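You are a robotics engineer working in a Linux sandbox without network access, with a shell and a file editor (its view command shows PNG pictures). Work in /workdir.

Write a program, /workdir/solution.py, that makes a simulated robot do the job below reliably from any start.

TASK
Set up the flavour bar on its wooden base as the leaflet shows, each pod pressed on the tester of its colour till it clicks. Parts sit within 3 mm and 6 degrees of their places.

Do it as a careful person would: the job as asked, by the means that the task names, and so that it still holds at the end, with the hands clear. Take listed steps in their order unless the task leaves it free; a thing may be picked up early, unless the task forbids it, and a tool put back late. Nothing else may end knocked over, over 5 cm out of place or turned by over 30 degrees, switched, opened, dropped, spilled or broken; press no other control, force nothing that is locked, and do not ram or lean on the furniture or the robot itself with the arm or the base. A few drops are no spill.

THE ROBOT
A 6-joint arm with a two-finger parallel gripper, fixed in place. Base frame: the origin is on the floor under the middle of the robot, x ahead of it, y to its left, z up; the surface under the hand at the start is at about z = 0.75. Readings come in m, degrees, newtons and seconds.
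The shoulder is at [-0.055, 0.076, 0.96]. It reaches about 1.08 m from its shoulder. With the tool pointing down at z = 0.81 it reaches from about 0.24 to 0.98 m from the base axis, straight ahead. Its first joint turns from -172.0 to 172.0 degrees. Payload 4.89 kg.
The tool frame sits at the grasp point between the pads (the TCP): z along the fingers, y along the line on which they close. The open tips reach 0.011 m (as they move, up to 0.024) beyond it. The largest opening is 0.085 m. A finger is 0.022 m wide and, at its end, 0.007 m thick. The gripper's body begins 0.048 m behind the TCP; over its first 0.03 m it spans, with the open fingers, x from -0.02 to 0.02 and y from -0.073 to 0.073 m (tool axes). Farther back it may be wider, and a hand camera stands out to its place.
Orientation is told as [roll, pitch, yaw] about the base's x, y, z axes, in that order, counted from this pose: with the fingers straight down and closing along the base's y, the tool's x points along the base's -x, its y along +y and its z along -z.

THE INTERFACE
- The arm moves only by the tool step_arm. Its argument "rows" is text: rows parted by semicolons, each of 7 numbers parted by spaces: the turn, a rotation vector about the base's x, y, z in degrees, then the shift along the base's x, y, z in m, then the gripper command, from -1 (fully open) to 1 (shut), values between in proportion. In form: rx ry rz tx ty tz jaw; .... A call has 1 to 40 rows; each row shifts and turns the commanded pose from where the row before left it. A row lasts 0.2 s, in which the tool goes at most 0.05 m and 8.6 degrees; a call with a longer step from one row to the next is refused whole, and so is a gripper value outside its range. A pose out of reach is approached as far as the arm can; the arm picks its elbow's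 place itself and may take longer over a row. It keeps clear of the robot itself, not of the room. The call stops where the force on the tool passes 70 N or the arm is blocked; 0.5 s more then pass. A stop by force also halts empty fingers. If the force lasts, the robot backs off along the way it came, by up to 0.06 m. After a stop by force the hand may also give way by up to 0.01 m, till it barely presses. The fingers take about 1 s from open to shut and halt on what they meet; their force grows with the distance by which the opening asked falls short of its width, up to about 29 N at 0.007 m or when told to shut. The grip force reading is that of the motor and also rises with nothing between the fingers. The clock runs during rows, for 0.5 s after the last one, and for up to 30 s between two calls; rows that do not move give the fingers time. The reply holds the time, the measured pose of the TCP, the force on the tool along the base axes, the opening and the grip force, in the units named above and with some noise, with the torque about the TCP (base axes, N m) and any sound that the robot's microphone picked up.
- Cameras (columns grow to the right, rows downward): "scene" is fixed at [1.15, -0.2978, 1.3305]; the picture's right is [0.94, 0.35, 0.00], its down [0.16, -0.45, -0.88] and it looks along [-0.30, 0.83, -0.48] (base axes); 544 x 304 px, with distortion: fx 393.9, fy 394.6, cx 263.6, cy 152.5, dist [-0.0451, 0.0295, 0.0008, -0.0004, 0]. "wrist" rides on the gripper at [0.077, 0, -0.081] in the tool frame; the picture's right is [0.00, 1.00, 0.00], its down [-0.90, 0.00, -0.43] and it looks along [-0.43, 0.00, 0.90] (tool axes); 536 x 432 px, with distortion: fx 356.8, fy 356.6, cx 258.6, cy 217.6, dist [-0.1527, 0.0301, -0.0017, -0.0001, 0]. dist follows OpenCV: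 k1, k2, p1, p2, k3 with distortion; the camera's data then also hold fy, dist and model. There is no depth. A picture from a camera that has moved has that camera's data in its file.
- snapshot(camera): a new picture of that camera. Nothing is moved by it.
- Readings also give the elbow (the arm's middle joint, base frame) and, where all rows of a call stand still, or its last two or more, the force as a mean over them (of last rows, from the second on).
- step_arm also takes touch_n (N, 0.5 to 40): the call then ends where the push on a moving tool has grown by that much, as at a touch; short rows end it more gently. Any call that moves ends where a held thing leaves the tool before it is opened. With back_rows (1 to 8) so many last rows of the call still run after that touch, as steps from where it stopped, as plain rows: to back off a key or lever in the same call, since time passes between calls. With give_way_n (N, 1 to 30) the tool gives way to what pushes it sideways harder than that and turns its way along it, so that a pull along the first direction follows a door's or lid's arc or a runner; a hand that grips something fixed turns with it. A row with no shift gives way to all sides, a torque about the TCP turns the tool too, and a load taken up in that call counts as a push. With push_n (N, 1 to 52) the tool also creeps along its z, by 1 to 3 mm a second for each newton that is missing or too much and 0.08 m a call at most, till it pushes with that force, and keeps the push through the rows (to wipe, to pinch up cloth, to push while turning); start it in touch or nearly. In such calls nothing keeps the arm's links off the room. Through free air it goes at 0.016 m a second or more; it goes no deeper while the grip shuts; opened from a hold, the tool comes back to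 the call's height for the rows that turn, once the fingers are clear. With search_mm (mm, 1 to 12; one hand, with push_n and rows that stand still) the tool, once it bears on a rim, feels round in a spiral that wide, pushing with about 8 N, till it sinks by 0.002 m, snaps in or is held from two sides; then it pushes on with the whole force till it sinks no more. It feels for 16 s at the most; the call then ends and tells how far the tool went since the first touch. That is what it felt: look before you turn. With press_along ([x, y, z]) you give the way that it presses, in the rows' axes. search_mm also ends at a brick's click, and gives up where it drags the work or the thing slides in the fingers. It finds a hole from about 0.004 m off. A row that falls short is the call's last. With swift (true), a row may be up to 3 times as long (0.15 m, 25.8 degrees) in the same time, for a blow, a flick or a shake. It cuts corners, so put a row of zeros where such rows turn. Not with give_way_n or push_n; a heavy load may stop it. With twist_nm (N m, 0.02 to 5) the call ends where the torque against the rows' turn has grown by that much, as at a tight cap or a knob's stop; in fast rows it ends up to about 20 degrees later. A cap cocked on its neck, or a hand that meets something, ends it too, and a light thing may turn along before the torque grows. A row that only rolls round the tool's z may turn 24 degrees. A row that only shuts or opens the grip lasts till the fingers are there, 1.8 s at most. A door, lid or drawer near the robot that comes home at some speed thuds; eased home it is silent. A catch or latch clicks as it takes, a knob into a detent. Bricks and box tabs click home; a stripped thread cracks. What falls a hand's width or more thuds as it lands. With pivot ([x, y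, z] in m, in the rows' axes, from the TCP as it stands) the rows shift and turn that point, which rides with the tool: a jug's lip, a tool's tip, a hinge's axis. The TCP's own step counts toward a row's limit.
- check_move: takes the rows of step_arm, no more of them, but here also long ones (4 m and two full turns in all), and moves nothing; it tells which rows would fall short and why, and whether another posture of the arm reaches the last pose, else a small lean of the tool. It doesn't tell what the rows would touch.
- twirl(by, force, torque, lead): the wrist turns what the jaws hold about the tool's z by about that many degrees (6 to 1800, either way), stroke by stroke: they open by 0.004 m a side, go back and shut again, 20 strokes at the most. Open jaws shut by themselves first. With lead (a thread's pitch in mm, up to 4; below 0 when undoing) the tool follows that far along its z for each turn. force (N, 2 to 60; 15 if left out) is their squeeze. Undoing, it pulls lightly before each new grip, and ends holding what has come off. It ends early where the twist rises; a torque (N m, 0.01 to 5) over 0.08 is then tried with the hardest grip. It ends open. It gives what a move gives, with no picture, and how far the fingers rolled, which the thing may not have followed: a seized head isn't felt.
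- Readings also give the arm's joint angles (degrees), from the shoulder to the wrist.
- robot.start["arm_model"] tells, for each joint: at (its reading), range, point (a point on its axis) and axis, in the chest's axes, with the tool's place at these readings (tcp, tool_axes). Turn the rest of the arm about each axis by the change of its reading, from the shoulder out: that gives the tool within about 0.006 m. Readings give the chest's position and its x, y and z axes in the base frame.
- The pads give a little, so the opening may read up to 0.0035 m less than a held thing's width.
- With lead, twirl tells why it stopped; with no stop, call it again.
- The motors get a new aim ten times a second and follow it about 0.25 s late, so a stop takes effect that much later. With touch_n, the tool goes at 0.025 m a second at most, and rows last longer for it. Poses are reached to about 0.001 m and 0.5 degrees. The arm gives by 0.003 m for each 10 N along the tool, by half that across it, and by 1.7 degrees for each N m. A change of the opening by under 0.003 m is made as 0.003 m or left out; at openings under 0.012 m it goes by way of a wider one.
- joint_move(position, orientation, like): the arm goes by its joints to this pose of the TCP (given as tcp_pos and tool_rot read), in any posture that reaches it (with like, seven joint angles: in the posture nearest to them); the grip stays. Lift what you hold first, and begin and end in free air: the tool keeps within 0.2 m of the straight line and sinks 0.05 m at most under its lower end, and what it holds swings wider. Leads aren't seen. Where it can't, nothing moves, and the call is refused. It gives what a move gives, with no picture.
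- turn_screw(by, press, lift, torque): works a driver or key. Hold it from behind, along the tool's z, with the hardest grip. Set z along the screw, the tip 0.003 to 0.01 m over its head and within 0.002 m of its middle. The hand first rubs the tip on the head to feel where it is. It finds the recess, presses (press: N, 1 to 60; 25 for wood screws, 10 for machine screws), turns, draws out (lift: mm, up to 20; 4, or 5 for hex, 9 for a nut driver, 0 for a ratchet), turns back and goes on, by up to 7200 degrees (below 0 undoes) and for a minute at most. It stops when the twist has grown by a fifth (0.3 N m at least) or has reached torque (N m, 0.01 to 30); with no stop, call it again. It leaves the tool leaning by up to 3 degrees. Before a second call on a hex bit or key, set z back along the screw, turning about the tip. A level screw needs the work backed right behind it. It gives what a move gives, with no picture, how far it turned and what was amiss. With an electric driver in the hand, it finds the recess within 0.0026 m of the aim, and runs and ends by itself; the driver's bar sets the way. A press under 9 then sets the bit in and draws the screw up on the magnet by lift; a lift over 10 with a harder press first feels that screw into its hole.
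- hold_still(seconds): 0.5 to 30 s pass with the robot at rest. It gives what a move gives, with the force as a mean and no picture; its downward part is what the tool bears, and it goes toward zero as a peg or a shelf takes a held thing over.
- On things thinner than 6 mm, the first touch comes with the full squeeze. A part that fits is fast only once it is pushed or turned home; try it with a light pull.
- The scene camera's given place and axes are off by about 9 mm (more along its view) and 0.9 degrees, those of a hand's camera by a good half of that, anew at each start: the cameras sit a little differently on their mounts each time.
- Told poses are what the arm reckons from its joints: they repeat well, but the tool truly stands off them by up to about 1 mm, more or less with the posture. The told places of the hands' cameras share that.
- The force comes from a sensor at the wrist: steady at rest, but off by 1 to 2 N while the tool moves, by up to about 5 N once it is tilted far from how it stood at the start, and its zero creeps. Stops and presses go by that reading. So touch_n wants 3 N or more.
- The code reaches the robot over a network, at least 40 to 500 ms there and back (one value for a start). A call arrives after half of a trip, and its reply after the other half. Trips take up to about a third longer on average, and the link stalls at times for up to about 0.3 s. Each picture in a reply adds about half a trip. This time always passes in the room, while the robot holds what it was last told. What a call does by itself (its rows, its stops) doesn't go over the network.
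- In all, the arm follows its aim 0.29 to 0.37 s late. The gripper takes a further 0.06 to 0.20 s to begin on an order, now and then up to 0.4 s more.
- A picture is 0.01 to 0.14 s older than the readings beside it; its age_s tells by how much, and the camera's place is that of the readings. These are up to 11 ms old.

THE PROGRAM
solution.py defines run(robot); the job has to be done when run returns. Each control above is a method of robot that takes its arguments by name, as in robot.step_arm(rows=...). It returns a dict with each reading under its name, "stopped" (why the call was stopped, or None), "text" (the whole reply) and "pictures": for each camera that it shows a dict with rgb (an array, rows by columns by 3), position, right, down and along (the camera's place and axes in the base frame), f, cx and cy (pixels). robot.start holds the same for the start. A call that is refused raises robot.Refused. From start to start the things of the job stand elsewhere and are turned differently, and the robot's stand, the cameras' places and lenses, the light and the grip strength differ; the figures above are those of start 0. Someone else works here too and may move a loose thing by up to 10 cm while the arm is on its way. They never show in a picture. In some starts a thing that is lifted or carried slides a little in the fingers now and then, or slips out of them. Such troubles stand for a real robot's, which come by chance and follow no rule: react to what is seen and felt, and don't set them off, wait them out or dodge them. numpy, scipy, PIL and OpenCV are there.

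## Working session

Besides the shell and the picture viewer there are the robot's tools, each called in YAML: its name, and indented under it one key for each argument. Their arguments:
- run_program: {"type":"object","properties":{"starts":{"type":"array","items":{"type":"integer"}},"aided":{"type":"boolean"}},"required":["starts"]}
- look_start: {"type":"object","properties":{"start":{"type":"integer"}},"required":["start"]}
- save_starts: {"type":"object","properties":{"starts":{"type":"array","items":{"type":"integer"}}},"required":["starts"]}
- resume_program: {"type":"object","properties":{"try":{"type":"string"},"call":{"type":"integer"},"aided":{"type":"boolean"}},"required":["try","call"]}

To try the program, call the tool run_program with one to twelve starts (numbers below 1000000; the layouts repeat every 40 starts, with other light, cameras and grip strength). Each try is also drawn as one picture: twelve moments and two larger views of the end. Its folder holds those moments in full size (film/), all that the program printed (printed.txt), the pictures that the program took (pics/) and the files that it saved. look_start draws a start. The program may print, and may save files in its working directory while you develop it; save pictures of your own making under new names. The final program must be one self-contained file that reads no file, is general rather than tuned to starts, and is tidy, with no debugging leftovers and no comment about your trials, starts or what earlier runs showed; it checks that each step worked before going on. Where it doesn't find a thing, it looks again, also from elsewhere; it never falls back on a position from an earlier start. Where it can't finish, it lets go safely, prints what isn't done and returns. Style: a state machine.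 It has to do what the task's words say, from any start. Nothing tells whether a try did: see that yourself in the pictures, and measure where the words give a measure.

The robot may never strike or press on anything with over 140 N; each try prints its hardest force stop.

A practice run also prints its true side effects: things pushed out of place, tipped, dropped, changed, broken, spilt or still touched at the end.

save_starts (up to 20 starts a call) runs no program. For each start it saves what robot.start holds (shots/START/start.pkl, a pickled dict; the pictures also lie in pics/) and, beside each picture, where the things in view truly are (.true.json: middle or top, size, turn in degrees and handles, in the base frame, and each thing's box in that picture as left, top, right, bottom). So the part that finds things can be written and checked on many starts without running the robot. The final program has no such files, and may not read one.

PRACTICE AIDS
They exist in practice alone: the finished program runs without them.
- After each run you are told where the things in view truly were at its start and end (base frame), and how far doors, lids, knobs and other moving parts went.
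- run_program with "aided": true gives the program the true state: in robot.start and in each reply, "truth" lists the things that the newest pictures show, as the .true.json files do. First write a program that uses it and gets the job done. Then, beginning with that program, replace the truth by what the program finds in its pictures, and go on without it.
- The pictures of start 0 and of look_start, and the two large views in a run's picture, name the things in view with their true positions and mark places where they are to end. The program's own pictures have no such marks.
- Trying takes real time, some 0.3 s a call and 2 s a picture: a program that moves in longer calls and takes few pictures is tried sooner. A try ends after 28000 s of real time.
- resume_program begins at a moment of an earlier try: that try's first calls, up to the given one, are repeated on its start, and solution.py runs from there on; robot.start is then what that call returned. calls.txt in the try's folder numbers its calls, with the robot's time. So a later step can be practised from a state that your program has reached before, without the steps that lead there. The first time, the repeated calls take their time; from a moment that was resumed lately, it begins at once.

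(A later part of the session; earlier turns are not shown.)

```bash
cd /workdir && cat src/p1_model.py
```

```text
"""Set up the flavour bar: plates, testers, pods, posts and header, in the leaflet's order.

The hand camera is first calibrated on the holes of the wooden base. Every thing is then
kept as a few boxes whose pose is fitted to the pictures; grasps and paths are planned
against these boxes. A state machine (Job) takes each part from look to check.
Lengths are in metres and angles in degrees; a pose is a 4 x 4 matrix.
"""
import itertools
from collections import namedtuple

import cv2
import numpy as np
from scipy.optimize import least_squares
from scipy.spatial.transform import Rotation

# ------------------------------------------------------------------ poses

UP = np.array([0.0, 0.0, 1.0])
DOWN_TOOL = np.diag([-1.0, 1.0, -1.0, 1.0])


def shift(x, y=None, z=None):
    T = np.eye(4)
    T[:3, 3] = x if y is None else (x, y, z)
    return T


def twist(v):
    """The pose made of a shift v[:3] and a rotation vector v[3:]."""
    T = shift(v[:3])
    T[:3, :3] = cv2.Rodrigues(np.radians(np.asarray(v[3:], float)))[0]
    return T


def untwist(T):
    return np.r_[T[:3, 3], Rotation.from_matrix(T[:3, :3]).as_rotvec(degrees=True)]


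def turn(axis, angle):
    axis = np.eye(3)["xyz".index(axis)] if isinstance(axis, str) else np.asarray(axis)
    return twist(np.r_[0, 0, 0, axis * angle])


def inv(T):
    U = np.eye(4)
    U[:3, :3] = T[:3, :3].T
    U[:3, 3] = -U[:3, :3] @ T[:3, 3]
    return U


def apply(T, points):
    return np.asarray(points) @ T[:3, :3].T + T[:3, 3]


def unit(v):
    return v / np.maximum(np.linalg.norm(v, axis=-1, keepdims=True), 1e-12)


def apart(A, B):
    """The distance and the angle between two poses."""
    v = untwist(inv(A) @ B)
    return np.linalg.norm(v[:3]), np.linalg.norm(v[3:])


def tilt_of(direction):
    """The angle between a direction and straight up."""
    return np.degrees(np.arccos(np.clip(direction[2], -1, 1)))


# ------------------------------------------------------------------ the kit

TABLE_Z = 0.75
MAT = 0.003
FLAVOURS = ("tobacco", "menthol", "vanilla", "cherry")  # the leaflet's order, from the left

Box = namedtuple("Box", "centre size look radius")
Socket = namedtuple("Socket", "kind x y z depth")  # z is the height of its mouth


def box(centre, size, look, radius=0.0):
    return Box(np.array(centre) / 1000, np.array(size) / 1000, look, radius / 1000)


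def sockets(kind, xs, y, depth, z=0):
    return [Socket(kind, x / 1000, y / 1000, z / 1000, depth / 1000) for x in xs]


BASE_ROW, RACK_ROW = (-78, -26, 26, 78), (-69, -23, 23, 69)
SHAPES = {
    "base": [box((0, 0, -12), (230, 110, 24), "wood")],
    "tester rack": [box((0, -1, -9), (184, 128, 18), "grey")],
    "plate rack": [box((0, 4, -9), (186, 152, 18), "grey")],
    "plate": [box((0, 0, 0), (40, 4, 44), "flavour", 0.8)],
    "tester": [box((0, 0, 0), (24, 13, 78), "flavour", 2)],
    "pod": [box((0, 0, -1.5), (24, 13, 16), "flavour", 2),
            box((0, 0, 12), (19, 9, 11), "black", 2.5),
            box((0, 0, -13.5), (18, 8, 8), "black", 0.5)],
    "post": [box((0, 0, 0), (18, 14, 155), "grey", 0.5)],
    "header": [box((0, 0, 0), (170, 4, 60), "white", 0.5)],
}
SOCKETS = {
    "base": sockets("plate", BASE_ROW, -40, 12) + sockets("tester", BASE_ROW, -2, 16.5)
    + sockets("post", (-88, 88), 38, 18) + sockets("header", (0,), 38, 40, z=137),
    "tester rack": sockets("tester", RACK_ROW, 30, 14) + sockets("pod", RACK_ROW, -36.5, 8),
    "plate rack": sockets("plate", RACK_ROW, -51.5, 13) + sockets("post", (-45, 45), 0, 14)
    + sockets("header", (0,), 58, 13),
    "tester": sockets("pod", (0,), 0, 8, z=39),
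}
MOUTHS = {"plate": (0.041, 0.005), "tester": (0.025, 0.014), "pod": (0.019, 0.009),
          "post": (0.019, 0.015), "header": (0.171, 0.005)}


class Thing:
    """A part or a holder. Its pose is kept relative to what carries it."""

    def __init__(self, kind, flavour=None):
        self.kind, self.flavour = kind, flavour
        self.name = f"{flavour} {kind}" if flavour else kind
        self.boxes = [b._replace(look=flavour) if b.look == "flavour" else b
                      for b in SHAPES.get(kind, [])]
        self.sockets = SOCKETS.get(kind, [])
        self.size = 2 * np.max([abs(b.centre) + b.size / 2 for b in self.boxes] + [np.zeros(3)], 0)
        self.holder = self.socket = self.local = None

    @property
    def known(self):
        return self.local is not None and (self.holder is None or self.holder.known)

    @property
    def pose(self):
        return self.local if self.holder is None else self.holder.pose @ self.local

    @pose.setter
    def pose(self, T):
        self.local = T if self.holder is None else inv(self.holder.pose) @ T

    def put(self, local, holder=None, socket=None):
        self.local, self.holder, self.socket = local, holder, socket

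    def seat(self, socket):
        """The pose, in the holder's frame, of this part when it is home in a socket."""
        return shift(socket.x, socket.y, socket.z - socket.depth + self.size[2] / 2)

    def rides_on(self, other):
        return self is other or (self.holder is not None and self.holder.rides_on(other))

    def solids(self, T=None):
        T = self.pose if T is None else T
        return [(T @ shift(b.centre), b.size / 2) for b in self.boxes]

    def lowest(self, T=None):
        """The height of its lowest corner."""
        return min(P[2, 3] - abs(P[2, :3]) @ half for P, half in self.solids(T))


# ------------------------------------------------------------------ the robot's body

MAX_OPENING = 0.085
CAMERA_AT = np.array([0.077, 0.0, -0.081])
CAMERA_ALONG = unit(np.array([-0.43, 0.0, 0.903]))


def tip_reach(opening):
    """How far the fingertips stand beyond the TCP; they swing forward as they shut."""
    return np.sqrt(0.05715 ** 2 - (opening / 2 - 0.0055) ** 2) - 0.0325


def hand_solids(opening):
    """The hand as boxes in the tool frame: eight for the fingers, then the body."""
    w, e = opening / 2, tip_reach(opening)
    spans = []
    for x, y0, y1, z0, z1 in ((0.011, w, w + 0.008, e - 0.016, e),
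                              (0.011, w, w + 0.013, e - 0.038, e - 0.016),
                              (0.0195, w, w + 0.028, e - 0.05, e - 0.038),
                              (0.0195, min(w, 0.012), w + 0.035, e - 0.066, e - 0.05)):
        spans += [(-x, x, y0, y1, z0, z1), (-x, x, -y1, -y0, z0, z1)]
    half_span = 0.062 + 0.012 * opening / MAX_OPENING
    spans += [(-0.02, 0.02, -half_span, half_span, -0.095, -0.042),
              (-0.039, 0.039, -0.039, 0.039, -0.15, -0.062),
              (0.03, 0.108, -0.028, 0.028, -0.125, -0.06)]
    spans = np.array(spans).reshape(-1, 3, 2)
    return [(shift(s.mean(1)), (s[:, 1] - s[:, 0]) / 2) for s in spans]


def stack(solids):
    if not solids:
        return np.zeros((0, 4, 4)), np.zeros((0, 3))
    return np.array([s[0] for s in solids]), np.array([s[1] for s in solids])


def box_gap(A, a_half, B, b_half, far=0.04):
    """The least gap between any box of one set and any of another (separating axes)."""
    if not len(A) or not len(B):
        return far
    extent_a = np.einsum("nij,nj->ni", abs(A[:, :3, :3]), a_half)
    extent_b = np.einsum("nij,nj->ni", abs(B[:, :3, :3]), b_half)
    rough = abs(A[:, None, :3, 3] - B[None, :, :3, 3]) - extent_a[:, None] - extent_b[None]
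    i, j = np.nonzero(rough.max(-1) < far)
    if not len(i):
        return far
    Ra, Rb = A[i, :3, :3].transpose(0, 2, 1), B[j, :3, :3].transpose(0, 2, 1)
    crossed = np.cross(Ra[:, :, None], Rb[:, None]).reshape(-1, 9, 3)
    axes = unit(np.concatenate([Ra, Rb, crossed], 1))
    gaps = (abs(axes @ (A[i, :3, 3] - B[j, :3, 3])[..., None])
            - abs(axes @ A[i, :3, :3]) @ a_half[i][..., None]
            - abs(axes @ B[j, :3, :3]) @ b_half[j][..., None])
    return min(far, gaps.max(1).min())


class Kinematics:
    """The arm's posture for tool poses, from the link lengths in the robot's own model."""

    def __init__(self, start):
        model, chest = start["arm_model"], np.array(start["chest position"])
        points, axes = np.array(model["point"]) + chest, np.array(model["axis"])
        tcp = np.array(model["tcp"]) + chest

        def across(v, axis):
            return np.linalg.norm(np.cross(v, axis))

        self.shoulder = points[0]
        self.upper = across(points[3] - points[1], axes[1])
        self.fore = across(points[4] - points[3], axes[1])
        self.tool = abs((tcp - points[5]) @ axes[6])
        wrist = tcp - self.tool * axes[6]
        self.side = (wrist - self.shoulder) @ axes[1]
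        self.link = across(wrist - points[4], axes[1])
        self.roll_limit = model["range"][6][1] - 4

    def posture(self, tools):
        """For each pose: the reach to spare, the last joint's angle and points along the arm."""
        z = tools[:, :3, 2]
        wrist = tools[:, :3, 3] - self.tool * z
        w = wrist - self.shoulder
        radius = np.maximum(np.hypot(w[:, 0], w[:, 1]), self.side + 1e-3)
        q = np.arctan2(w[:, 1], w[:, 0]) - np.arcsin(self.side / radius)
        left = np.stack([-np.sin(q), np.cos(q), 0 * q], -1)
        across = np.cross(z, left)
        link = unit(across)
        knuckle = wrist - self.link * link
        forearm_end = knuckle - self.side * left
        span = forearm_end - self.shoulder
        d = np.linalg.norm(span, axis=1)
        spare = np.minimum(self.upper + self.fore - d, d - 0.25)
        spare = np.where(np.linalg.norm(across, axis=1) > 0.3, spare, -1.0)
        x = -tools[:, :3, 0]
        roll = np.degrees(np.arctan2(-(np.cross(x, link) * z).sum(1), (x * link).sum(1)))
        along = (d ** 2 + self.upper ** 2 - self.fore ** 2) / (2 * d)
        rise = np.sqrt(np.maximum(self.upper ** 2 - along ** 2, 0))
        elbow = self.shoulder + unit(span) * along[:, None] + np.cross(unit(span), left) * rise[:, None]
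        chain = [wrist + 0.08 * z, wrist + 0.04 * z, wrist, knuckle + 0.05 * link, knuckle,
                 knuckle - 0.045 * link, knuckle - 0.07 * left, forearm_end, forearm_end - 0.03 * left]
        chain += [forearm_end + (elbow - forearm_end) * k for k in np.arange(0.15, 1, 0.14)]
        radii = np.array([0.045] * 2 + [0.055] * 7 + [0.045] * 7)
        return spare, roll, np.stack(chain, 1), radii

    def spare(self, tools):
        """The least reach to spare along a run of poses; below zero it can't be followed."""
        spare, roll, _, _ = self.posture(np.asarray(tools))
        if abs(roll).max() > self.roll_limit or abs(np.diff(roll)).max(initial=0) > 90:
            return -1.0
        return spare.min()
```

```bash
cd /workdir && cat src/p2_plan.py
```

```text
# ------------------------------------------------------------------ planning

Grasp = namedtuple("Grasp", "cost local width lean")  # local: the tool in the part's frame
Plan = namedtuple("Plan", "grasp opening rise goal")

HOVER = 0.011
STAND_OFF = 0.022
GRIP_DEPTH = {"plate": 0.02, "tester": 0.026, "pod": 0.0135, "post": 0.03, "header": 0.018}


def line(A, B, step=0.012):
    """Poses on the straight way from A to B, both included."""
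    d = B[:3, 3] - A[:3, 3]
    spin = untwist(B @ inv(A))[3:]
    n = int(max(1, np.ceil(np.linalg.norm(d) / step), np.ceil(np.linalg.norm(spin) / 5)))
    return [shift(A[:3, 3] + d * k / n) @ twist(np.r_[0, 0, 0, spin * k / n]) @ shift(-A[:3, 3]) @ A
            for k in range(n + 1)]


def to_coords(T):
    """A tool pose as position, tilt and yaw; the yaw is unwrapped to suit the last joint."""
    z = T[:3, 2]
    tilt = unit(np.cross(-UP, z)) * tilt_of(-z)
    level = twist(np.r_[0, 0, 0, -tilt]) @ T @ DOWN_TOOL
    ahead = np.degrees(np.arctan2(T[1, 3], T[0, 3])) - 8
    yaw = ahead + (np.degrees(np.arctan2(level[1, 0], level[0, 0])) - ahead + 180) % 360 - 180
    return np.r_[T[:3, 3], tilt[:2], yaw]


def from_coords(c):
    return twist(np.r_[c[:5], 0]) @ turn("z", c[5]) @ DOWN_TOOL


def stride(a, b, step=0.04, angle=8.0):
    """How many steps the way between two sets of coordinates takes."""
    return max(np.linalg.norm(b[:3] - a[:3]) / step,
               (np.linalg.norm(b[3:5] - a[3:5]) + abs(b[5] - a[5])) / angle)


def sweep(a, b, step=0.04, angle=8.0):
    n = int(max(1, np.ceil(stride(a, b, step, angle))))
    return [from_coords(a + (b - a) * k / n) for k in range(n + 1)]


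def leaning(part, lean):
    """The part's pose when it is tipped within the play of its socket."""
    foot = shift(0, 0, -part.size[2] / 2 + 0.006)
    return part.pose @ foot @ twist(np.r_[0, 0, 0, lean]) @ inv(foot)


def way_out(tool):
    """The direction in which the open hand comes to a part and leaves it."""
    return UP if abs(tool[2, 1]) < 0.5 else -tool[:3, 2]


def grasps(part):
    """All ways to take the part as it stands or lies."""
    R = part.pose[:3, :3]
    vertical = int(abs(R[2]).argmax())
    up = np.eye(3)[vertical] * np.sign(R[2, vertical])
    stands = vertical == 2
    pad = np.stack(np.meshgrid(np.linspace(-0.01, 0.01, 6), np.arange(0.001, 0.037, 0.002)), -1)
    found = []
    for closing in {0, 1, 2} - {vertical}:
        width = part.size[closing]
        in_a_row = part.kind == "plate" and closing == 0 and part.socket is not None
        if width > 0.07 or in_a_row:
            continue
        lengthwise = 3 - vertical - closing
        along = np.eye(3)[lengthwise]
        face = part.boxes[-1] if closing == 2 else part.boxes[0]
        length, height = face.size[lengthwise], face.size[vertical]
        room = length / 2 - (0.008 if stands else 0.001)
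        offsets = np.linspace(-room, room, 15 if length > 0.1 else 5) if room > 0.005 else [0.0]
        if stands:
            depth = GRIP_DEPTH[part.kind]
        else:
            depth = min(0.02, (height + part.size[vertical]) / 2 - 0.001)
        thin_side = closing == 1 and part.kind in ("tester", "pod", "post")
        leans = (0, -2, 2, -4, 4) if part.socket is not None and closing == 1 else (0,)
        for pitch, offset in itertools.product(range(-70, 71, 5 if length > 0.1 else 10), offsets):
            pitch = pitch + (0 if stands or abs(pitch) < 25 else 5 * np.sign(pitch))
            s, c = np.sin(np.radians(pitch)), np.cos(np.radians(pitch))
            z = s * along - c * up
            sink = depth - 0.011 * abs(s) * (not stands or part.kind == "pod")
            bite = min(sink, height / 2) if not stands else sink / 2
            tip = face.centre + up * (height / 2 - sink) + along * (offset + min(bite * s / c, 0.012 * s, key=abs))
            points = tip + pad[..., :1] * (c * along + s * up) - pad[..., 1:] * z - face.centre
            area = ((abs(points @ along) < length / 2) & (abs(points @ up) < height / 2)).sum() * 7.3
            most = min(length, 0.022) * min(depth, height) * 1e6
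            if area < 0.3 * most:
                continue
            for side, lean in itertools.product((1, -1), leans):
                y = np.eye(3)[closing] * side
                G = shift(tip - z * tip_reach(width))
                G[:3, :3] = np.c_[np.cross(y, z), y, z]
                cost = (12 * abs(offset) + 1.5 * max(0, 1 - area / most) + 0.25 * abs(lean)
                        + 1.0 * thin_side + 0.5 * (closing == 2))
                found.append(Grasp(cost, G, width, along * lean))
    return found


class Planner:
    """Chooses grasps, views and paths that the arm can reach and that touch nothing."""

    def __init__(self, kinematics, things):
        self.kin, self.things = kinematics, things

    def obstacles(self, without=()):
        return stack([s for t in self.things if t.known and not any(t.rides_on(w) for w in without)
                      for s in t.solids()])

    def gap(self, tools, opening, obstacles, load=(), floor=TABLE_Z + MAT):
        """The least clearance of hand, load and arm along a run of tool poses."""
        tools = np.asarray(tools)
        local, half = stack(hand_solids(opening) + list(load))
        boxes = tools[:, None] @ local
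        low = boxes[..., 2, 3] - (abs(boxes[..., 2, :3]) * half).sum(-1)
        low[:, 8:11] -= 0.02
        low[:, :4] += TABLE_Z + MAT - floor
        gap = min(low.min() - TABLE_Z - MAT,
                  box_gap(boxes.reshape(-1, 4, 4), np.tile(half, (len(tools), 1)), *obstacles))
        _, _, chain, radii = self.kin.posture(tools)
        gap = min(gap, (chain[..., 2] - radii).min() - TABLE_Z - 0.05)
        B, b_half = obstacles
        if len(B):
            inside = np.einsum("pkmi,mij->pkmj", chain[:, :, None] - B[:, :3, 3], B[:, :3, :3])
            distance = np.linalg.norm(np.maximum(abs(inside) - b_half, 0), axis=-1)
            gap = min(gap, (distance - radii[:, None]).min())
        return gap

    def path(self, start, goal, opening, held=None):
        """Legs (runs of poses) from start to goal, or None."""
        obstacles = self.obstacles([held] if held else [])
        load = held.solids(held.local) if held else ()
        a, b = to_coords(start), to_coords(goal)
        ends = [self.gap([T], opening, obstacles, load) for T in (start, goal)]
        reach = min(self.kin.spare([start]), self.kin.spare([goal]), 0.003) - 0.0005
        tried = {}

        def free(p, q):
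            key = (p.tobytes(), q.tobytes())
            if key not in tried:
                tools = np.array(sweep(p, q, 0.012, 4))
                need = np.full(len(tools), 0.02)
                for end, room in zip((start, goal), ends):
                    away = np.linalg.norm(tools[:, :3, 3] - end[:3, 3], axis=1)
                    need = np.minimum(need, room - 0.002 + 0.15 * away)
                levels = np.floor(need / 0.003).astype(int)
                tried[key] = self.kin.spare(tools) > reach and all(
                    self.gap(tools[levels == k], opening, obstacles, load) > need[levels == k].min()
                    for k in np.unique(levels))
            return tried[key]

        def vias(c):
            inward = -unit(np.r_[c[:2] - self.kin.shoulder[:2], 0])
            moves = [UP * rise + inward * back
                     for rise in (0.02, 0.05, 0.09, 0.14, 0.2) for back in (0, 0.03, 0.08, 0.16)]
            moves += [inward * back + np.cross(UP, inward) * aside + UP * rise
                      for back in (0.08, 0.2) for aside in (-0.08, 0, 0.08) for rise in (0, 0.03, 0.1)]
            return [c] + [c + np.r_[m, 0, 0, 0] for m in moves]

        def length(route):
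            return sum(stride(p, q) + 2 * (p is not q) for p, q in zip(route, route[1:]))

        firsts = [p for p in vias(a) if p is a or self.kin.spare([from_coords(p)]) > reach]
        lasts = [q for q in vias(b) if q is b or self.kin.spare([from_coords(q)]) > reach]
        routes = sorted(([a, p, q, b] for p in firsts for q in lasts), key=length)
        for raised in (False, True):
            for route in routes:
                if raised:
                    middle = (route[1] + route[2]) / 2
                    middle[:2] *= 0.55 / np.linalg.norm(middle[:2])
                    middle[2] = 1.1
                    route = route[:2] + [middle] + route[2:]
                legs = [(p, q) for p, q in zip(route, route[1:]) if p is not q]
                if all(free(*leg) for leg in [legs[0], legs[-1]] + legs[1:-1]):
                    return [sweep(*leg) for leg in legs]
        return None

    def views(self, target, distance, opening, held=None, yaws=None, pitches=(10, 0, -10, -20, -30, -40)):
        """Tool poses, in order of merit, from which the hand camera sees a point."""
        obstacles = self.obstacles([held] if held else [])
        load = held.solids(held.local) if held else ()
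        ahead = np.degrees(np.arctan2(target[1], target[0]))
        for more, pitch, yaw in itertools.product((0, 0.04, 0.08, 0.14), pitches, yaws or (0, -25, 25)):
            T = turn("z", ahead + yaw) @ turn("y", pitch) @ DOWN_TOOL
            ray = unit(CAMERA_ALONG + (0.12, 0, 0))
            T[:3, 3] = target - T[:3, :3] @ (CAMERA_AT + ray * (distance + more))
            if self.kin.spare([T]) > 0.01 and self.gap([T], opening, obstacles, load) > 0.025:
                yield T

    def stand_off(self, part, T, tool, opening):
        """How far the open hand must back away to be well clear of the part at pose T."""
        local, half = stack(hand_solids(opening)[:2])
        out = way_out(tool)
        tips = tool @ local
        nearest = (tips[:, :3, 3] @ out - (abs(out @ tips[:, :3, :3]) * half).sum(-1)).min()
        return T[:3, 3] @ out + abs(out @ T[:3, :3]) @ part.size / 2 - nearest + STAND_OFF

    def handling(self, part, T, grasp, opening, depth, obstacles):
        """The clearance and the spare reach of the hand at a part, down to it and up from it."""
        tool = T @ grasp.local
        out = way_out(tool)
        away = shift(out * self.stand_off(part, T, tool, opening)) @ tool
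        lifted = shift((T[:3, 2] if depth else UP) * (depth + HOVER + 0.004)) @ tool
        spare = self.kin.spare([tool, away, lifted])
        if spare < 0.001:
            return -1.0, spare
        floor = min(part.lowest(T), TABLE_Z + MAT) - 0.004
        run = line(tool, away)
        palm, palm_half = stack(hand_solids(opening)[6:])
        return min(self.gap(run, opening, obstacles, floor=floor),
                   self.gap(line(tool, lifted), grasp.width, obstacles, floor=floor),
                   box_gap(tool @ palm[2:], palm_half[2:], *stack(part.solids(T)))), spare

    def plan(self, part, goals, barred=()):
        """The best grasp with which the part can be taken and set at one of the goals.

        goals is a list of (pose, depth of the socket there, cost)."""
        obstacles = self.obstacles([part])
        depth = part.socket.depth if part.socket else 0.0
        leans = {}
        options = []
        for grasp in grasps(part):
            if any(apart(grasp.local, b.local)[1] < 15 and apart(grasp.local, b.local)[0] < 0.006
                   for b in barred):
                continue
            key = tuple(grasp.lean)
            if key not in leans:
                leans[key] = leaning(part, grasp.lean)
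            options += [(grasp, leans[key], goal) for goal in goals]
        if not options:
            return None
        costs = np.array([g.cost + goal[2] for g, _, goal in options])
        for tools in (np.array([T @ g.local for g, T, _ in options]),
                      np.array([goal[0] @ g.local for g, _, goal in options])):
            spare, roll, _, _ = self.kin.posture(tools)
            tilt = np.degrees(np.arccos(np.clip(-tools[:, 2, 2], -1, 1)))
            costs += (tilt / 45) ** 2 + 0.01 * tilt + 0.3 * (roll / 150) ** 4
            costs[(spare < 0.001) | (abs(roll) > self.kin.roll_limit - 4) | (tilt > 95)] = np.inf
        best, best_cost, picks = None, np.inf, {}
        for k in np.argsort(costs):
            if costs[k] >= best_cost:
                break
            grasp, T, goal = options[k]
            for margin in (0.012, 0.006):
                opening = grasp.width + margin
                if (id(grasp), margin) not in picks:
                    picks[id(grasp), margin] = self.handling(part, T, grasp, opening, depth, obstacles)
                gap, spare = picks[id(grasp), margin]
                if gap > 0.001:
                    gap, spare = np.minimum((gap, spare), self.handling(
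                        part, goal[0], grasp, opening, goal[1], obstacles))
                cost = (costs[k] + 0.4 * (margin < 0.01) + 400 * max(0, 0.005 - gap)
                        + 150 * max(0, 0.008 - spare))
                if gap > 0.001 and cost < best_cost:
                    rise = self.stand_off(part, T, T @ grasp.local, opening)
                    best, best_cost = Plan(grasp, opening, rise, goal), cost
        return best
```

```bash
cd /workdir && cat src/p3_vision.py src/p4_arm.py
```

```text
# ------------------------------------------------------------------ vision

HUES = {"menthol": (201, 0.75), "cherry": (14, 0.8), "vanilla": (-80, 0.75),
        "tobacco": (-36, 0.28), "wood": (-55, 0.3)}  # direction and least length of the chroma
GROOVES = [(x, 0.0, 0.0775, 0.007, 0.005) for x in (-0.0055, 0.0055)]

Edges = namedtuple("Edges", "points outward along looks weights")
Fit = namedtuple("Fit", "pose score count spread")


def ramp(x, low, high):
    return np.clip((x - low) / (high - low), 0, 1)


def chroma(rgb):
    logs = np.log(np.maximum(rgb, 0) + 0.05)
    return logs[..., 0] - logs[..., 1], logs[..., 2] - logs[..., 1]


def likeness(rgb, look):
    """How much colours look like a material, from 0 to 1. The table top is (1, 1, 1)."""
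    u, v = chroma(rgb)
    light = rgb.mean(-1)
    if look == "flavour":
        return np.max([likeness(rgb, f) for f in FLAVOURS], 0)
    if look in HUES:
        hue, length = HUES[look]
        off = abs((np.degrees(np.arctan2(v, u)) - hue + 180) % 360 - 180)
        return ramp(np.hypot(u, v), 0.3 * length, length) * ramp(off, 38, 16)
    if look == "black":
        return ramp(rgb.max(-1), 0.55, 0.28)
    neutral = ramp(np.hypot(u, v), 0.4, 0.2)
    if look == "grey":
        return neutral * ramp(light, 0.95, 0.72) * ramp(light, 0.1, 0.22)
    return neutral * ramp(light, 0.35, 0.7)


class Lens:
    """What stays the same from picture to picture: the camera's mount and its white."""

    def __init__(self):
        self.mount = np.zeros(6)
        self.white = None


class View:
    """One picture, with its camera and the hand as it stood."""

    def __init__(self, picture, lens, tool, opening):
        self.lens, self.tool, self.opening = lens, tool, opening
        u, _, vt = np.linalg.svd(np.array([picture[k] for k in ("right", "down", "along")], float).T)
        self.told = shift(np.array(picture["position"], float))
        self.told[:3, :3] = u @ vt
        self.focal = np.array([picture["f"], picture.get("fy", picture["f"])])
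        self.centre = np.array([picture["cx"], picture["cy"]])
        self.distortion = np.array(picture.get("dist", np.zeros(5)), float)
        raw = np.asarray(picture["rgb"], np.float32)
        self.shape = np.array(raw.shape[1::-1])
        pixels = raw[::4, ::4].reshape(-1, 3) + 1
        light = pixels.mean(1)
        bright = pixels[(light >= np.median(light)) & (pixels.max(1) < 254)]
        if lens.white is None:
            lens.white = np.median(bright / bright.mean(1, keepdims=True), 0)
        neutral = np.hypot(*chroma(pixels / lens.white / 150)) < 0.25
        level = np.percentile(light[neutral] if neutral.any() else light, 75)
        self.rgb = (raw / (lens.white * level)).astype(np.float32)

    @property
    def pose(self):
        return self.told @ twist(self.lens.mount)

    def project(self, points, camera=None):
        q = apply(inv(self.pose if camera is None else camera), points)
        xy = np.clip(q[..., :2] / np.maximum(q[..., 2:], 1e-3), -1.3, 1.3)
        x, y = xy[..., 0], xy[..., 1]
        k1, k2, p1, p2, k3 = self.distortion
        r2 = x * x + y * y
        radial = 1 + r2 * (k1 + r2 * (k2 + r2 * k3))
        bent = np.stack([x * radial + 2 * p1 * x * y + p2 * (r2 + 2 * x * x),
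                         y * radial + 2 * p2 * x * y + p1 * (r2 + 2 * y * y)], -1)
        return bent * self.focal + self.centre

    def within(self, pixels, border=4):
        return ((pixels > border) & (pixels < self.shape - 1 - border)).all(-1)

    def sample(self, pixels, image=None):
        pixels = pixels.astype(np.float32)
        return cv2.remap(self.rgb if image is None else image, pixels[..., 0], pixels[..., 1],
                         cv2.INTER_CUBIC, borderMode=cv2.BORDER_REPLICATE)

    def hand(self, grown=0.0012):
        return [(self.tool @ T, half + grown) for T, half in hand_solids(self.opening)[:8]]

    def hidden(self, points, solids):
        """Which of the points lie behind one of the boxes."""
        T, half = stack(solids)
        if not len(T):
            return np.zeros(len(points), bool)
        start = np.einsum("pmi,mij->pmj", points[:, None] - T[:, :3, 3], T[:, :3, :3])
        ray = np.einsum("pi,mij->pmj", self.pose[:3, 3] - points, T[:, :3, :3]) + 1e-12
        a, b = (-half - start) / ray, (half - start) / ray
        enter, leave = np.minimum(a, b).max(-1), np.maximum(a, b).min(-1)
        return ((enter < leave) & (leave > 0) & (enter < 1)).any(1)

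    def cover(self, solids):
        """The pixels that the boxes take up."""
        mask = np.zeros(self.shape[::-1], np.uint8)
        grid = np.array(list(itertools.product(np.linspace(-1, 1, 3), repeat=3)))
        for T, half in solids:
            points = apply(T, grid * half)
            if apply(inv(self.pose), points)[:, 2].min() > 0.01:
                cv2.fillConvexPoly(mask, cv2.convexHull(np.rint(self.project(points)).astype(np.int32)), 1)
        return mask

    def ground(self, xs, ys, z, blind=None):
        """The picture laid out on a level plane, and where that is truly seen."""
        gx, gy = np.meshgrid(xs, ys)
        pixels = self.project(np.stack([gx, gy, np.full_like(gx, z)], -1))
        blind = self.cover(self.hand()) if blind is None else blind
        return self.sample(pixels), self.within(pixels, 1) & (self.sample(pixels, blind) == 0)


def outline(thing, things, eye, spacing):
    """Points on the thing's outline and on the rims of its open holes, in its own frame."""
    rows = []

    def spots(length):
        n = int(np.clip(length / spacing, 1, 24))
        return ((np.arange(n) + 0.5) / n - 0.5) * length

    axes = np.eye(3)
    for b in thing.boxes:
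        inner = b.size / 2 - b.radius
        for k, s, t in itertools.product(range(3), (-1, 1), (-1, 1)):
            i, j = (k + 1) % 3, (k + 2) % 3
            corner = b.centre + s * inner[i] * axes[i] + t * inner[j] * axes[j]
            to_eye = eye - corner
            if s * to_eye[i] * t * to_eye[j] >= 0:
                continue
            out = unit(np.cross(axes[k], to_eye))
            out = out * np.sign(out @ (s * axes[i] + t * axes[j]))
            on_table = bool(thing.sockets) and thing.kind != "tester" and corner[2] < b.centre[2]
            rows += [(corner + b.radius * out + d * axes[k], out, axes[k], b.look, 0.3 if on_table else 1.0)
                     for d in spots(max(2 * inner[k] - 0.0015, 0.001))]
    taken = [t.socket for t in things if t.holder is thing]
    holes = [(s.x, s.y, s.z) + MOUTHS[s.kind] for s in thing.sockets
             if s not in taken and (s.z == 0 or s.kind == "pod")]
    for x, y, z, *size in holes + (GROOVES if thing.kind == "post" else []):
        for k, s in itertools.product((0, 1), (-1, 1)):
            rim = np.array([x, y, z]) + s * size[1 - k] / 2 * axes[1 - k]
            if eye[2] - z > 0.25 * np.linalg.norm(eye - rim):
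                near = (eye - rim)[1 - k] * s > 0
                rows += [(rim + d * axes[k], s * axes[1 - k], axes[k], "hole", 1.0 if near else 0.6)
                         for d in spots(size[k] - 0.002)]
    return rows


def edges_of(view, thing, things):
    """The visible edge points of a thing and of all that rides on it, in the thing's frame."""
    eye = view.pose[:3, 3]
    present = [t for t in things if t.known]
    parts = [[] for _ in Edges._fields]
    for member in (t for t in present if t.rides_on(thing)):
        T = member.pose
        large = member.size[0] > 0.1 and member.kind != "header"
        rows = outline(member, present, apply(inv(T), eye), 0.005 if large else 0.0025)
        if not rows:
            continue
        points, outward, along, looks, weights = (np.array(c) for c in zip(*rows))
        world = apply(T, points)
        beside = world + 0.001 * outward @ T[:3, :3].T
        others = [(P, half - 0.0003) for t in present if t is not member for P, half in t.solids()]
        own = [(P, half - 0.6 * b.radius - 0.0003) for (P, half), b in zip(member.solids(), member.boxes)]
        seen = (view.within(view.project(world)) & ~view.hidden(world, others + own)
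                & ~view.hidden(beside, view.hand() + others))
        rel = inv(thing.pose) @ T
        columns = (apply(rel, points), outward @ rel[:3, :3].T, along @ rel[:3, :3].T, looks,
                   weights * (1.0 if member is thing else 0.5))
        for part, column in zip(parts, columns):
            part.append(column[seen])
    return Edges(*(np.concatenate(p) for p in parts)) if parts[0] else None


class Profiles:
    """The picture across each predicted edge point: how edge-like it is at each offset."""

    STEP = 0.5

    def __init__(self, view, edges, T, reach):
        self.view, self.edges = view, edges
        world = apply(T, edges.points)
        self.pixels = view.project(world)
        tangent = unit(view.project(world + 1e-3 * edges.along @ T[:3, :3].T) - self.pixels)
        self.normals = np.c_[-tangent[:, 1], tangent[:, 0]]
        out = view.project(world + 1e-3 * edges.outward @ T[:3, :3].T) - self.pixels
        self.normals *= np.where((out * self.normals).sum(1) < 0, -1, 1)[:, None]
        steps = np.arange(-np.ceil(reach) - 2.5, np.ceil(reach) + 2.6, self.STEP)
        spots = self.pixels[:, None] + self.normals[:, None] * steps[:, None]
        colours = np.maximum(sum(view.sample(spots + k * tangent[:, None]) for k in (-1, 0, 1)) / 3, 0)
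        inner = (colours[:, :-10] + colours[:, 1:-9] + colours[:, 2:-8] + colours[:, 3:-7]) / 4
        outer = (colours[:, 10:] + colours[:, 9:-1] + colours[:, 8:-2] + colours[:, 7:-3]) / 4
        self.offsets = steps[5:-5]
        scale = np.maximum(inner, outer).max(-1) + 0.1
        contrast = np.linalg.norm(outer - inner, axis=-1) / scale
        self.response = np.zeros_like(contrast)
        for look in set(edges.looks):
            k = edges.looks == look
            if look == "hole":
                strength, fitting = np.maximum((outer[k] - inner[k]).sum(-1), 0) / 1.7 / scale[k], 1.0
            else:
                strength = contrast[k]
                fitting = (0.08 + 0.92 * likeness(inner[k], look)) * (1 - 0.5 * likeness(outer[k], look))
            self.response[k] = fitting * strength ** 2 / (strength ** 2 + 0.2 ** 2) * (0.8 + 0.2 * strength)
        # Lenses blur in linear light, so that is where the true edge is steepest.
        linear = colours ** 2.2
        self.slope = np.linalg.norm((linear[:, 6:-4] - linear[:, 4:-6]) / (linear.mean(1, keepdims=True) + 0.02), axis=-1)

    def misfit(self, T, spots, camera=None):
        pixels = self.view.project(apply(T, self.edges.points), camera)
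        return ((pixels - spots) * self.normals).sum(1)

    def locate(self, width):
        """The best edge near each point: its pixel, and how much to trust it."""
        rows = np.arange(len(self.pixels))
        peak = (self.response * np.exp(-0.5 * (self.offsets / width) ** 2)).argmax(1)
        index = np.arange(len(self.offsets))
        near = abs(index - peak[:, None]) <= 3
        j = np.clip((self.slope * near).argmax(1), 1, len(index) - 2)
        a, b, c = (self.slope[rows, j + k] for k in (-1, 0, 1))
        summit = (b >= a) & (b >= c)
        offset = self.offsets[j] + summit * self.STEP * (a - c) / (2 * (a - 2 * b + c) - 1e-9)
        return self.pixels + self.normals * offset[:, None], self.response[rows, peak] * summit, offset


def fit(views, thing, things, spread, frame=None):
    """Fit a thing's pose to pictures. spread is how far off it may be, along and about frame's axes."""
    start, kept = thing.pose, thing.local
    frame = start if frame is None else frame
    spread = np.array(spread, float)
    random = np.random.default_rng(0)

    def posed(x):
        return frame @ twist(x * spread) @ inv(frame) @ start

    def profiles(x, reach):
        thing.pose = T = posed(x)
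        found = [(v, edges_of(v, thing, things)) for v in views]
        thing.local = kept
        found = [Profiles(v, e, T, reach) for v, e in found if e is not None and len(e.points)]
        slopes = [np.stack([p.misfit(posed(x + 0.01 * d), p.pixels) / 0.01 for d in np.eye(6)], 1)
                  for p in found]
        return found, np.concatenate(slopes + [np.zeros((0, 6))])

    x = np.zeros(6)
    found, J = profiles(x, 1)
    if len(J) < 8:
        return Fit(start, 0.0, len(J), np.diag(spread))
    scatter = np.percentile(np.linalg.norm(J, axis=1), 90)
    for share in [s for s in (1.0, 0.35, 0.12) if s * scatter > 0.7]:
        found, J = profiles(x, min(3 * share * scatter, 45) + 2)
        if len(J) < 8:
            break
        response = np.concatenate([p.response * p.edges.weights[:, None] for p in found]).astype(np.float32)
        blur = max(1.0, 0.35 * share * scatter)
        response = cv2.dilate(response, np.ones((1, 2 * int(blur) + 1), np.uint8))
        response = cv2.GaussianBlur(response, (0, 1), blur)
        steps = np.r_[np.zeros((1, 6)), random.normal(size=(2500, 6)) * share * 1.2]
        for narrow in (0.3, 0.1, None):
            index = np.rint(steps @ J.T / Profiles.STEP).astype(int) + response.shape[1] // 2
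            scores = response[np.arange(len(J)), np.clip(index, 0, response.shape[1] - 1)].mean(1)
            steps = steps[np.argsort(-scores + 0.004 * ((x + steps) ** 2).sum(1))[:10]]
            if narrow:
                steps = np.r_[steps, np.repeat(steps, 80, 0) + random.normal(size=(800, 6)) * share * narrow]
        x = x + steps[0]
    for width in (2.0, 1.3, 1.0):
        found, J = profiles(x, 2 * width + 1)
        if len(J) < 8:
            return Fit(start, 0.0, len(J), np.diag(spread))
        trust, offset = (np.concatenate(c) for c in zip(*(p.locate(width)[1:] for p in found)))
        weights = np.concatenate([p.edges.weights for p in found])
        step = np.zeros(6)
        for _ in range(8):
            w = weights * trust / (1 + ((offset - J @ step) / (0.6 * width)) ** 2) ** 2
            information = J.T @ (J * w[:, None]) + np.eye(6)
            step = np.linalg.solve(information, J.T @ (w * offset) - x)
        x = x + step
    agrees = ramp(trust, 0.08, 0.3) * ramp(abs(offset - J @ step), 1.6, 0.8)
    root = spread[:, None] * np.linalg.cholesky(np.linalg.inv(information))
    return Fit(posed(x), float((agrees * weights).sum() / weights.sum()), len(J), root)


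def calibrate(views, poses, base, things):
    """Find the camera's mount and the base's pose from views in which the base was fitted."""
    lens = views[0].lens
    cameras = [v.pose for v in views]
    for width in (1.5, 1.0):
        sightings = []
        for view, T in zip(views, poses):
            base.pose = T
            p = Profiles(view, edges_of(view, base, things), T, 4)
            spots, trust, _ = p.locate(width)
            sightings.append((p, spots, np.sqrt(trust * p.edges.weights)))
        start = base.pose
        scale = np.array([0.004] * 3 + [0.6] * 3 + [0.02] * 3 + [3.0] * 3)

        def residuals(x):
            T = start @ twist(x[6:] * scale[6:])
            mount = twist(x[:6] * scale[:6])
            rows = [p.misfit(T, spots, p.view.told @ mount) * w for p, spots, w in sightings]
            return np.concatenate(rows + [x, [(T[2, 3] - TABLE_Z - 0.0255) / 0.002]])

        x = least_squares(residuals, np.r_[lens.mount / scale[:6], np.zeros(6)], loss="soft_l1", f_scale=0.4).x
        lens.mount, base.pose = x[:6] * scale[:6], start @ twist(x[6:] * scale[6:])
        poses = [v.pose @ inv(camera) @ T for v, camera, T in zip(views, cameras, poses)]
        cameras = [v.pose for v in views]
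    return poses


def template(thing, things, rest, cell):
    """Where, seen from above, which material should and should not be: rows of (points, look, weight)."""
    def face(T, half, grown=0.0, z=1.0):
        extent = abs(T[:3, :3]) @ half
        xs, ys = (np.linspace(-e - grown, e + grown, int(np.clip(2 * e / cell, 1, 9)) + 1) * 0.8 ** (not grown)
                  for e in extent[:2])
        points = np.array([(x, y, extent[2] * z) for x in xs for y in ys
                           if not grown or x in xs[[0, -1]] or y in ys[[0, -1]]])
        return points + T[:3, 3]

    rows = []
    holder = thing.size[0] > 0.1 and thing.kind != "header"
    for (T, half), b in zip(thing.solids(rest), thing.boxes):
        main = b is thing.boxes[0]
        rows.append((face(T, half), b.look, 1.0 if main else 0.25))
        if main:
            rows.append((face(T, half, 0.012 if holder else 0.007), b.look, -0.7))
    if holder:
        riders = [t for t in things if t is not thing and t.known and t.rides_on(thing)]
        coloured = [t for t in riders if t.flavour]
        for t in coloured:
            T = rest @ inv(thing.pose) @ t.pose
            points = [(x * t.size[0], 0, z * t.size[2]) for x in (-0.3, 0, 0.3) for z in (0, 0.2, 0.4)]
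            rows.append((apply(T, points), t.boxes[0].look, 1.5 / max(len(coloured), 3)))
        empty = [s for s in thing.sockets if s.z == 0 and s not in [t.socket for t in riders]]
        for s in empty:
            points = [(s.x + x * MOUTHS[s.kind][0], s.y, 0) for x in (-0.3, 0, 0.3)]
            rows.append((apply(rest, points), "hole", 1.2 / max(len(empty), 6)))
    return rows


def candidates(view, thing, things, rest, centre, radius, count=4):
    """The likeliest poses of a thing near a point; rest is its pose at the origin, unturned."""
    large = thing.size.max() > 0.1
    cell = 0.003 if large else 0.002
    rows = template(thing, things, rest, 2 * cell)
    pad = int(max(np.linalg.norm(p[:, :2], axis=1).max() for p, _, _ in rows) / cell) + 2
    n = 2 * int(radius / cell) + 1
    ticks = (np.arange(n + 2 * pad) - pad - n // 2) * cell
    others = [s for t in things if t.known and not t.rides_on(thing)
              and (large or t.flavour or t.pose[2, 3] > rest[2, 3]) for s in t.solids()]
    blind = view.cover(view.hand() + others)
    planes, maps = {}, {}

    def layer(look, level):
        if level not in planes:
            planes[level] = view.ground(centre[0] + ticks, centre[1] + ticks, level * 0.004, blind)
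        if (look, level) not in maps:
            rgb, seen = planes[level]
            if look == "hole":
                light = rgb.mean(-1)
                value = ramp(light / (cv2.morphologyEx(light, cv2.MORPH_CLOSE, np.ones((9, 9))) + 0.02), 0.85, 0.5)
            else:
                value = likeness(rgb, look)
            maps[look, level] = cv2.GaussianBlur(np.where(seen, value, 0.25).astype(np.float32), (0, 0), 0.8)
        return maps[look, level]

    best, best_yaw = np.full((n, n), -9.0, np.float32), np.zeros((n, n))
    for yaw in range(0, 360, 4 if large else 10):
        total = np.zeros((n, n), np.float32)
        for points, look, weight in rows:
            for x, y, z in apply(turn("z", yaw), points):
                i, j = pad + int(round(y / cell)), pad + int(round(x / cell))
                total += np.float32(weight / len(points)) * layer(look, int(round(z / 0.004)))[i:i + n, j:j + n]
        best_yaw[total > best] = yaw
        best = np.maximum(best, total)
    found = []
    for _ in range(count):
        i, j = np.unravel_index(best.argmax(), best.shape)
        T = shift(centre[0] + ticks[pad + j], centre[1] + ticks[pad + i], 0) @ turn("z", best_yaw[i, j]) @ rest
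        found.append((float(best[i, j]), T))
        cv2.circle(best, (int(j), int(i)), int(0.02 / cell), -9.0, -1)
    return found


# ------------------------------------------------------------------ moving


class Trouble(Exception):
    """A step did not go as planned."""


class Arm:
    """Sends rows to the robot and keeps count of the pose that it has been told."""

    def __init__(self, robot):
        self.robot, self.reply = robot, robot.start
        self.aim, self.jaw = self.pose, 1 - 2 * self.opening / MAX_OPENING
        self.heard = ""

    @property
    def pose(self):
        T = shift(np.array(self.reply["tcp_pos"], float))
        T[:3, :3] = Rotation.from_euler("xyz", self.reply["tool_rot"], degrees=True).as_matrix()
        return T @ DOWN_TOOL

    @property
    def opening(self):
        return max(0.0, self.reply["gripper_width"])

    @property
    def force(self):
        return np.array(self.reply.get("mean force", self.reply["contact_force"]), float)

    def follow(self, poses, **options):
        """Go through the poses, one a row. True if the call ran to its end."""
        for first in range(0, len(poses), 40):
            rows = []
            for T in poses[first:first + 40]:
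                rows.append(np.r_[untwist(T @ inv(self.aim))[3:], T[:3, 3] - self.aim[:3, 3], np.clip(self.jaw, -1, 1)])
                self.aim = T
            text = ";".join(" ".join(f"{v:.6f}" for v in row) for row in rows)
            self.reply = self.robot.step_arm(rows=text, **options)
            self.heard += " " + str(self.reply.get("heard", ""))
            if self.reply["stopped"] or any(key.startswith("out of reach") for key in self.reply):
                self.aim = self.pose
                return False
        return True

    def settle(self):
        """In free air the arm stands where it was told: correct the count by the reading."""
        error = untwist(inv(self.aim) @ self.pose)
        lost = np.linalg.norm(error[:3]) > 0.002 or np.linalg.norm(error[3:]) > 1
        self.aim = self.aim @ twist(error * (1.0 if lost else 0.3))

    def travel(self, legs):
        poses = [T for leg in legs for T in leg[1:] + leg[-1:]]
        if not self.follow(poses):
            raise Trouble(self.reply["stopped"] or "a pose was out of reach")
        self.settle()

    def glide(self, goal, step=0.012):
        self.travel([line(self.aim, goal, step)])

    def feel(self, goal, force, step=0.003):
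        """Go straight on until the goal or a touch. True at a touch."""
        start = self.aim
        if self.follow(line(start, goal, step)[1:], touch_n=force):
            return False
        way = unit(goal[:3, 3] - start[:3, 3])
        if self.reply["stopped"] and "as much as was asked" in self.reply["stopped"]:
            self.aim = shift(way * (way @ (self.pose[:3, 3] - start[:3, 3]))) @ start
        return True

    def set_opening(self, opening):
        self.jaw = 1 - 2 * opening / MAX_OPENING
        self.follow([self.aim])

    def snapshot(self, lens):
        picture = self.robot.snapshot(camera="wrist")["pictures"]["wrist"]
        return View(picture, lens, self.pose, self.opening)
```

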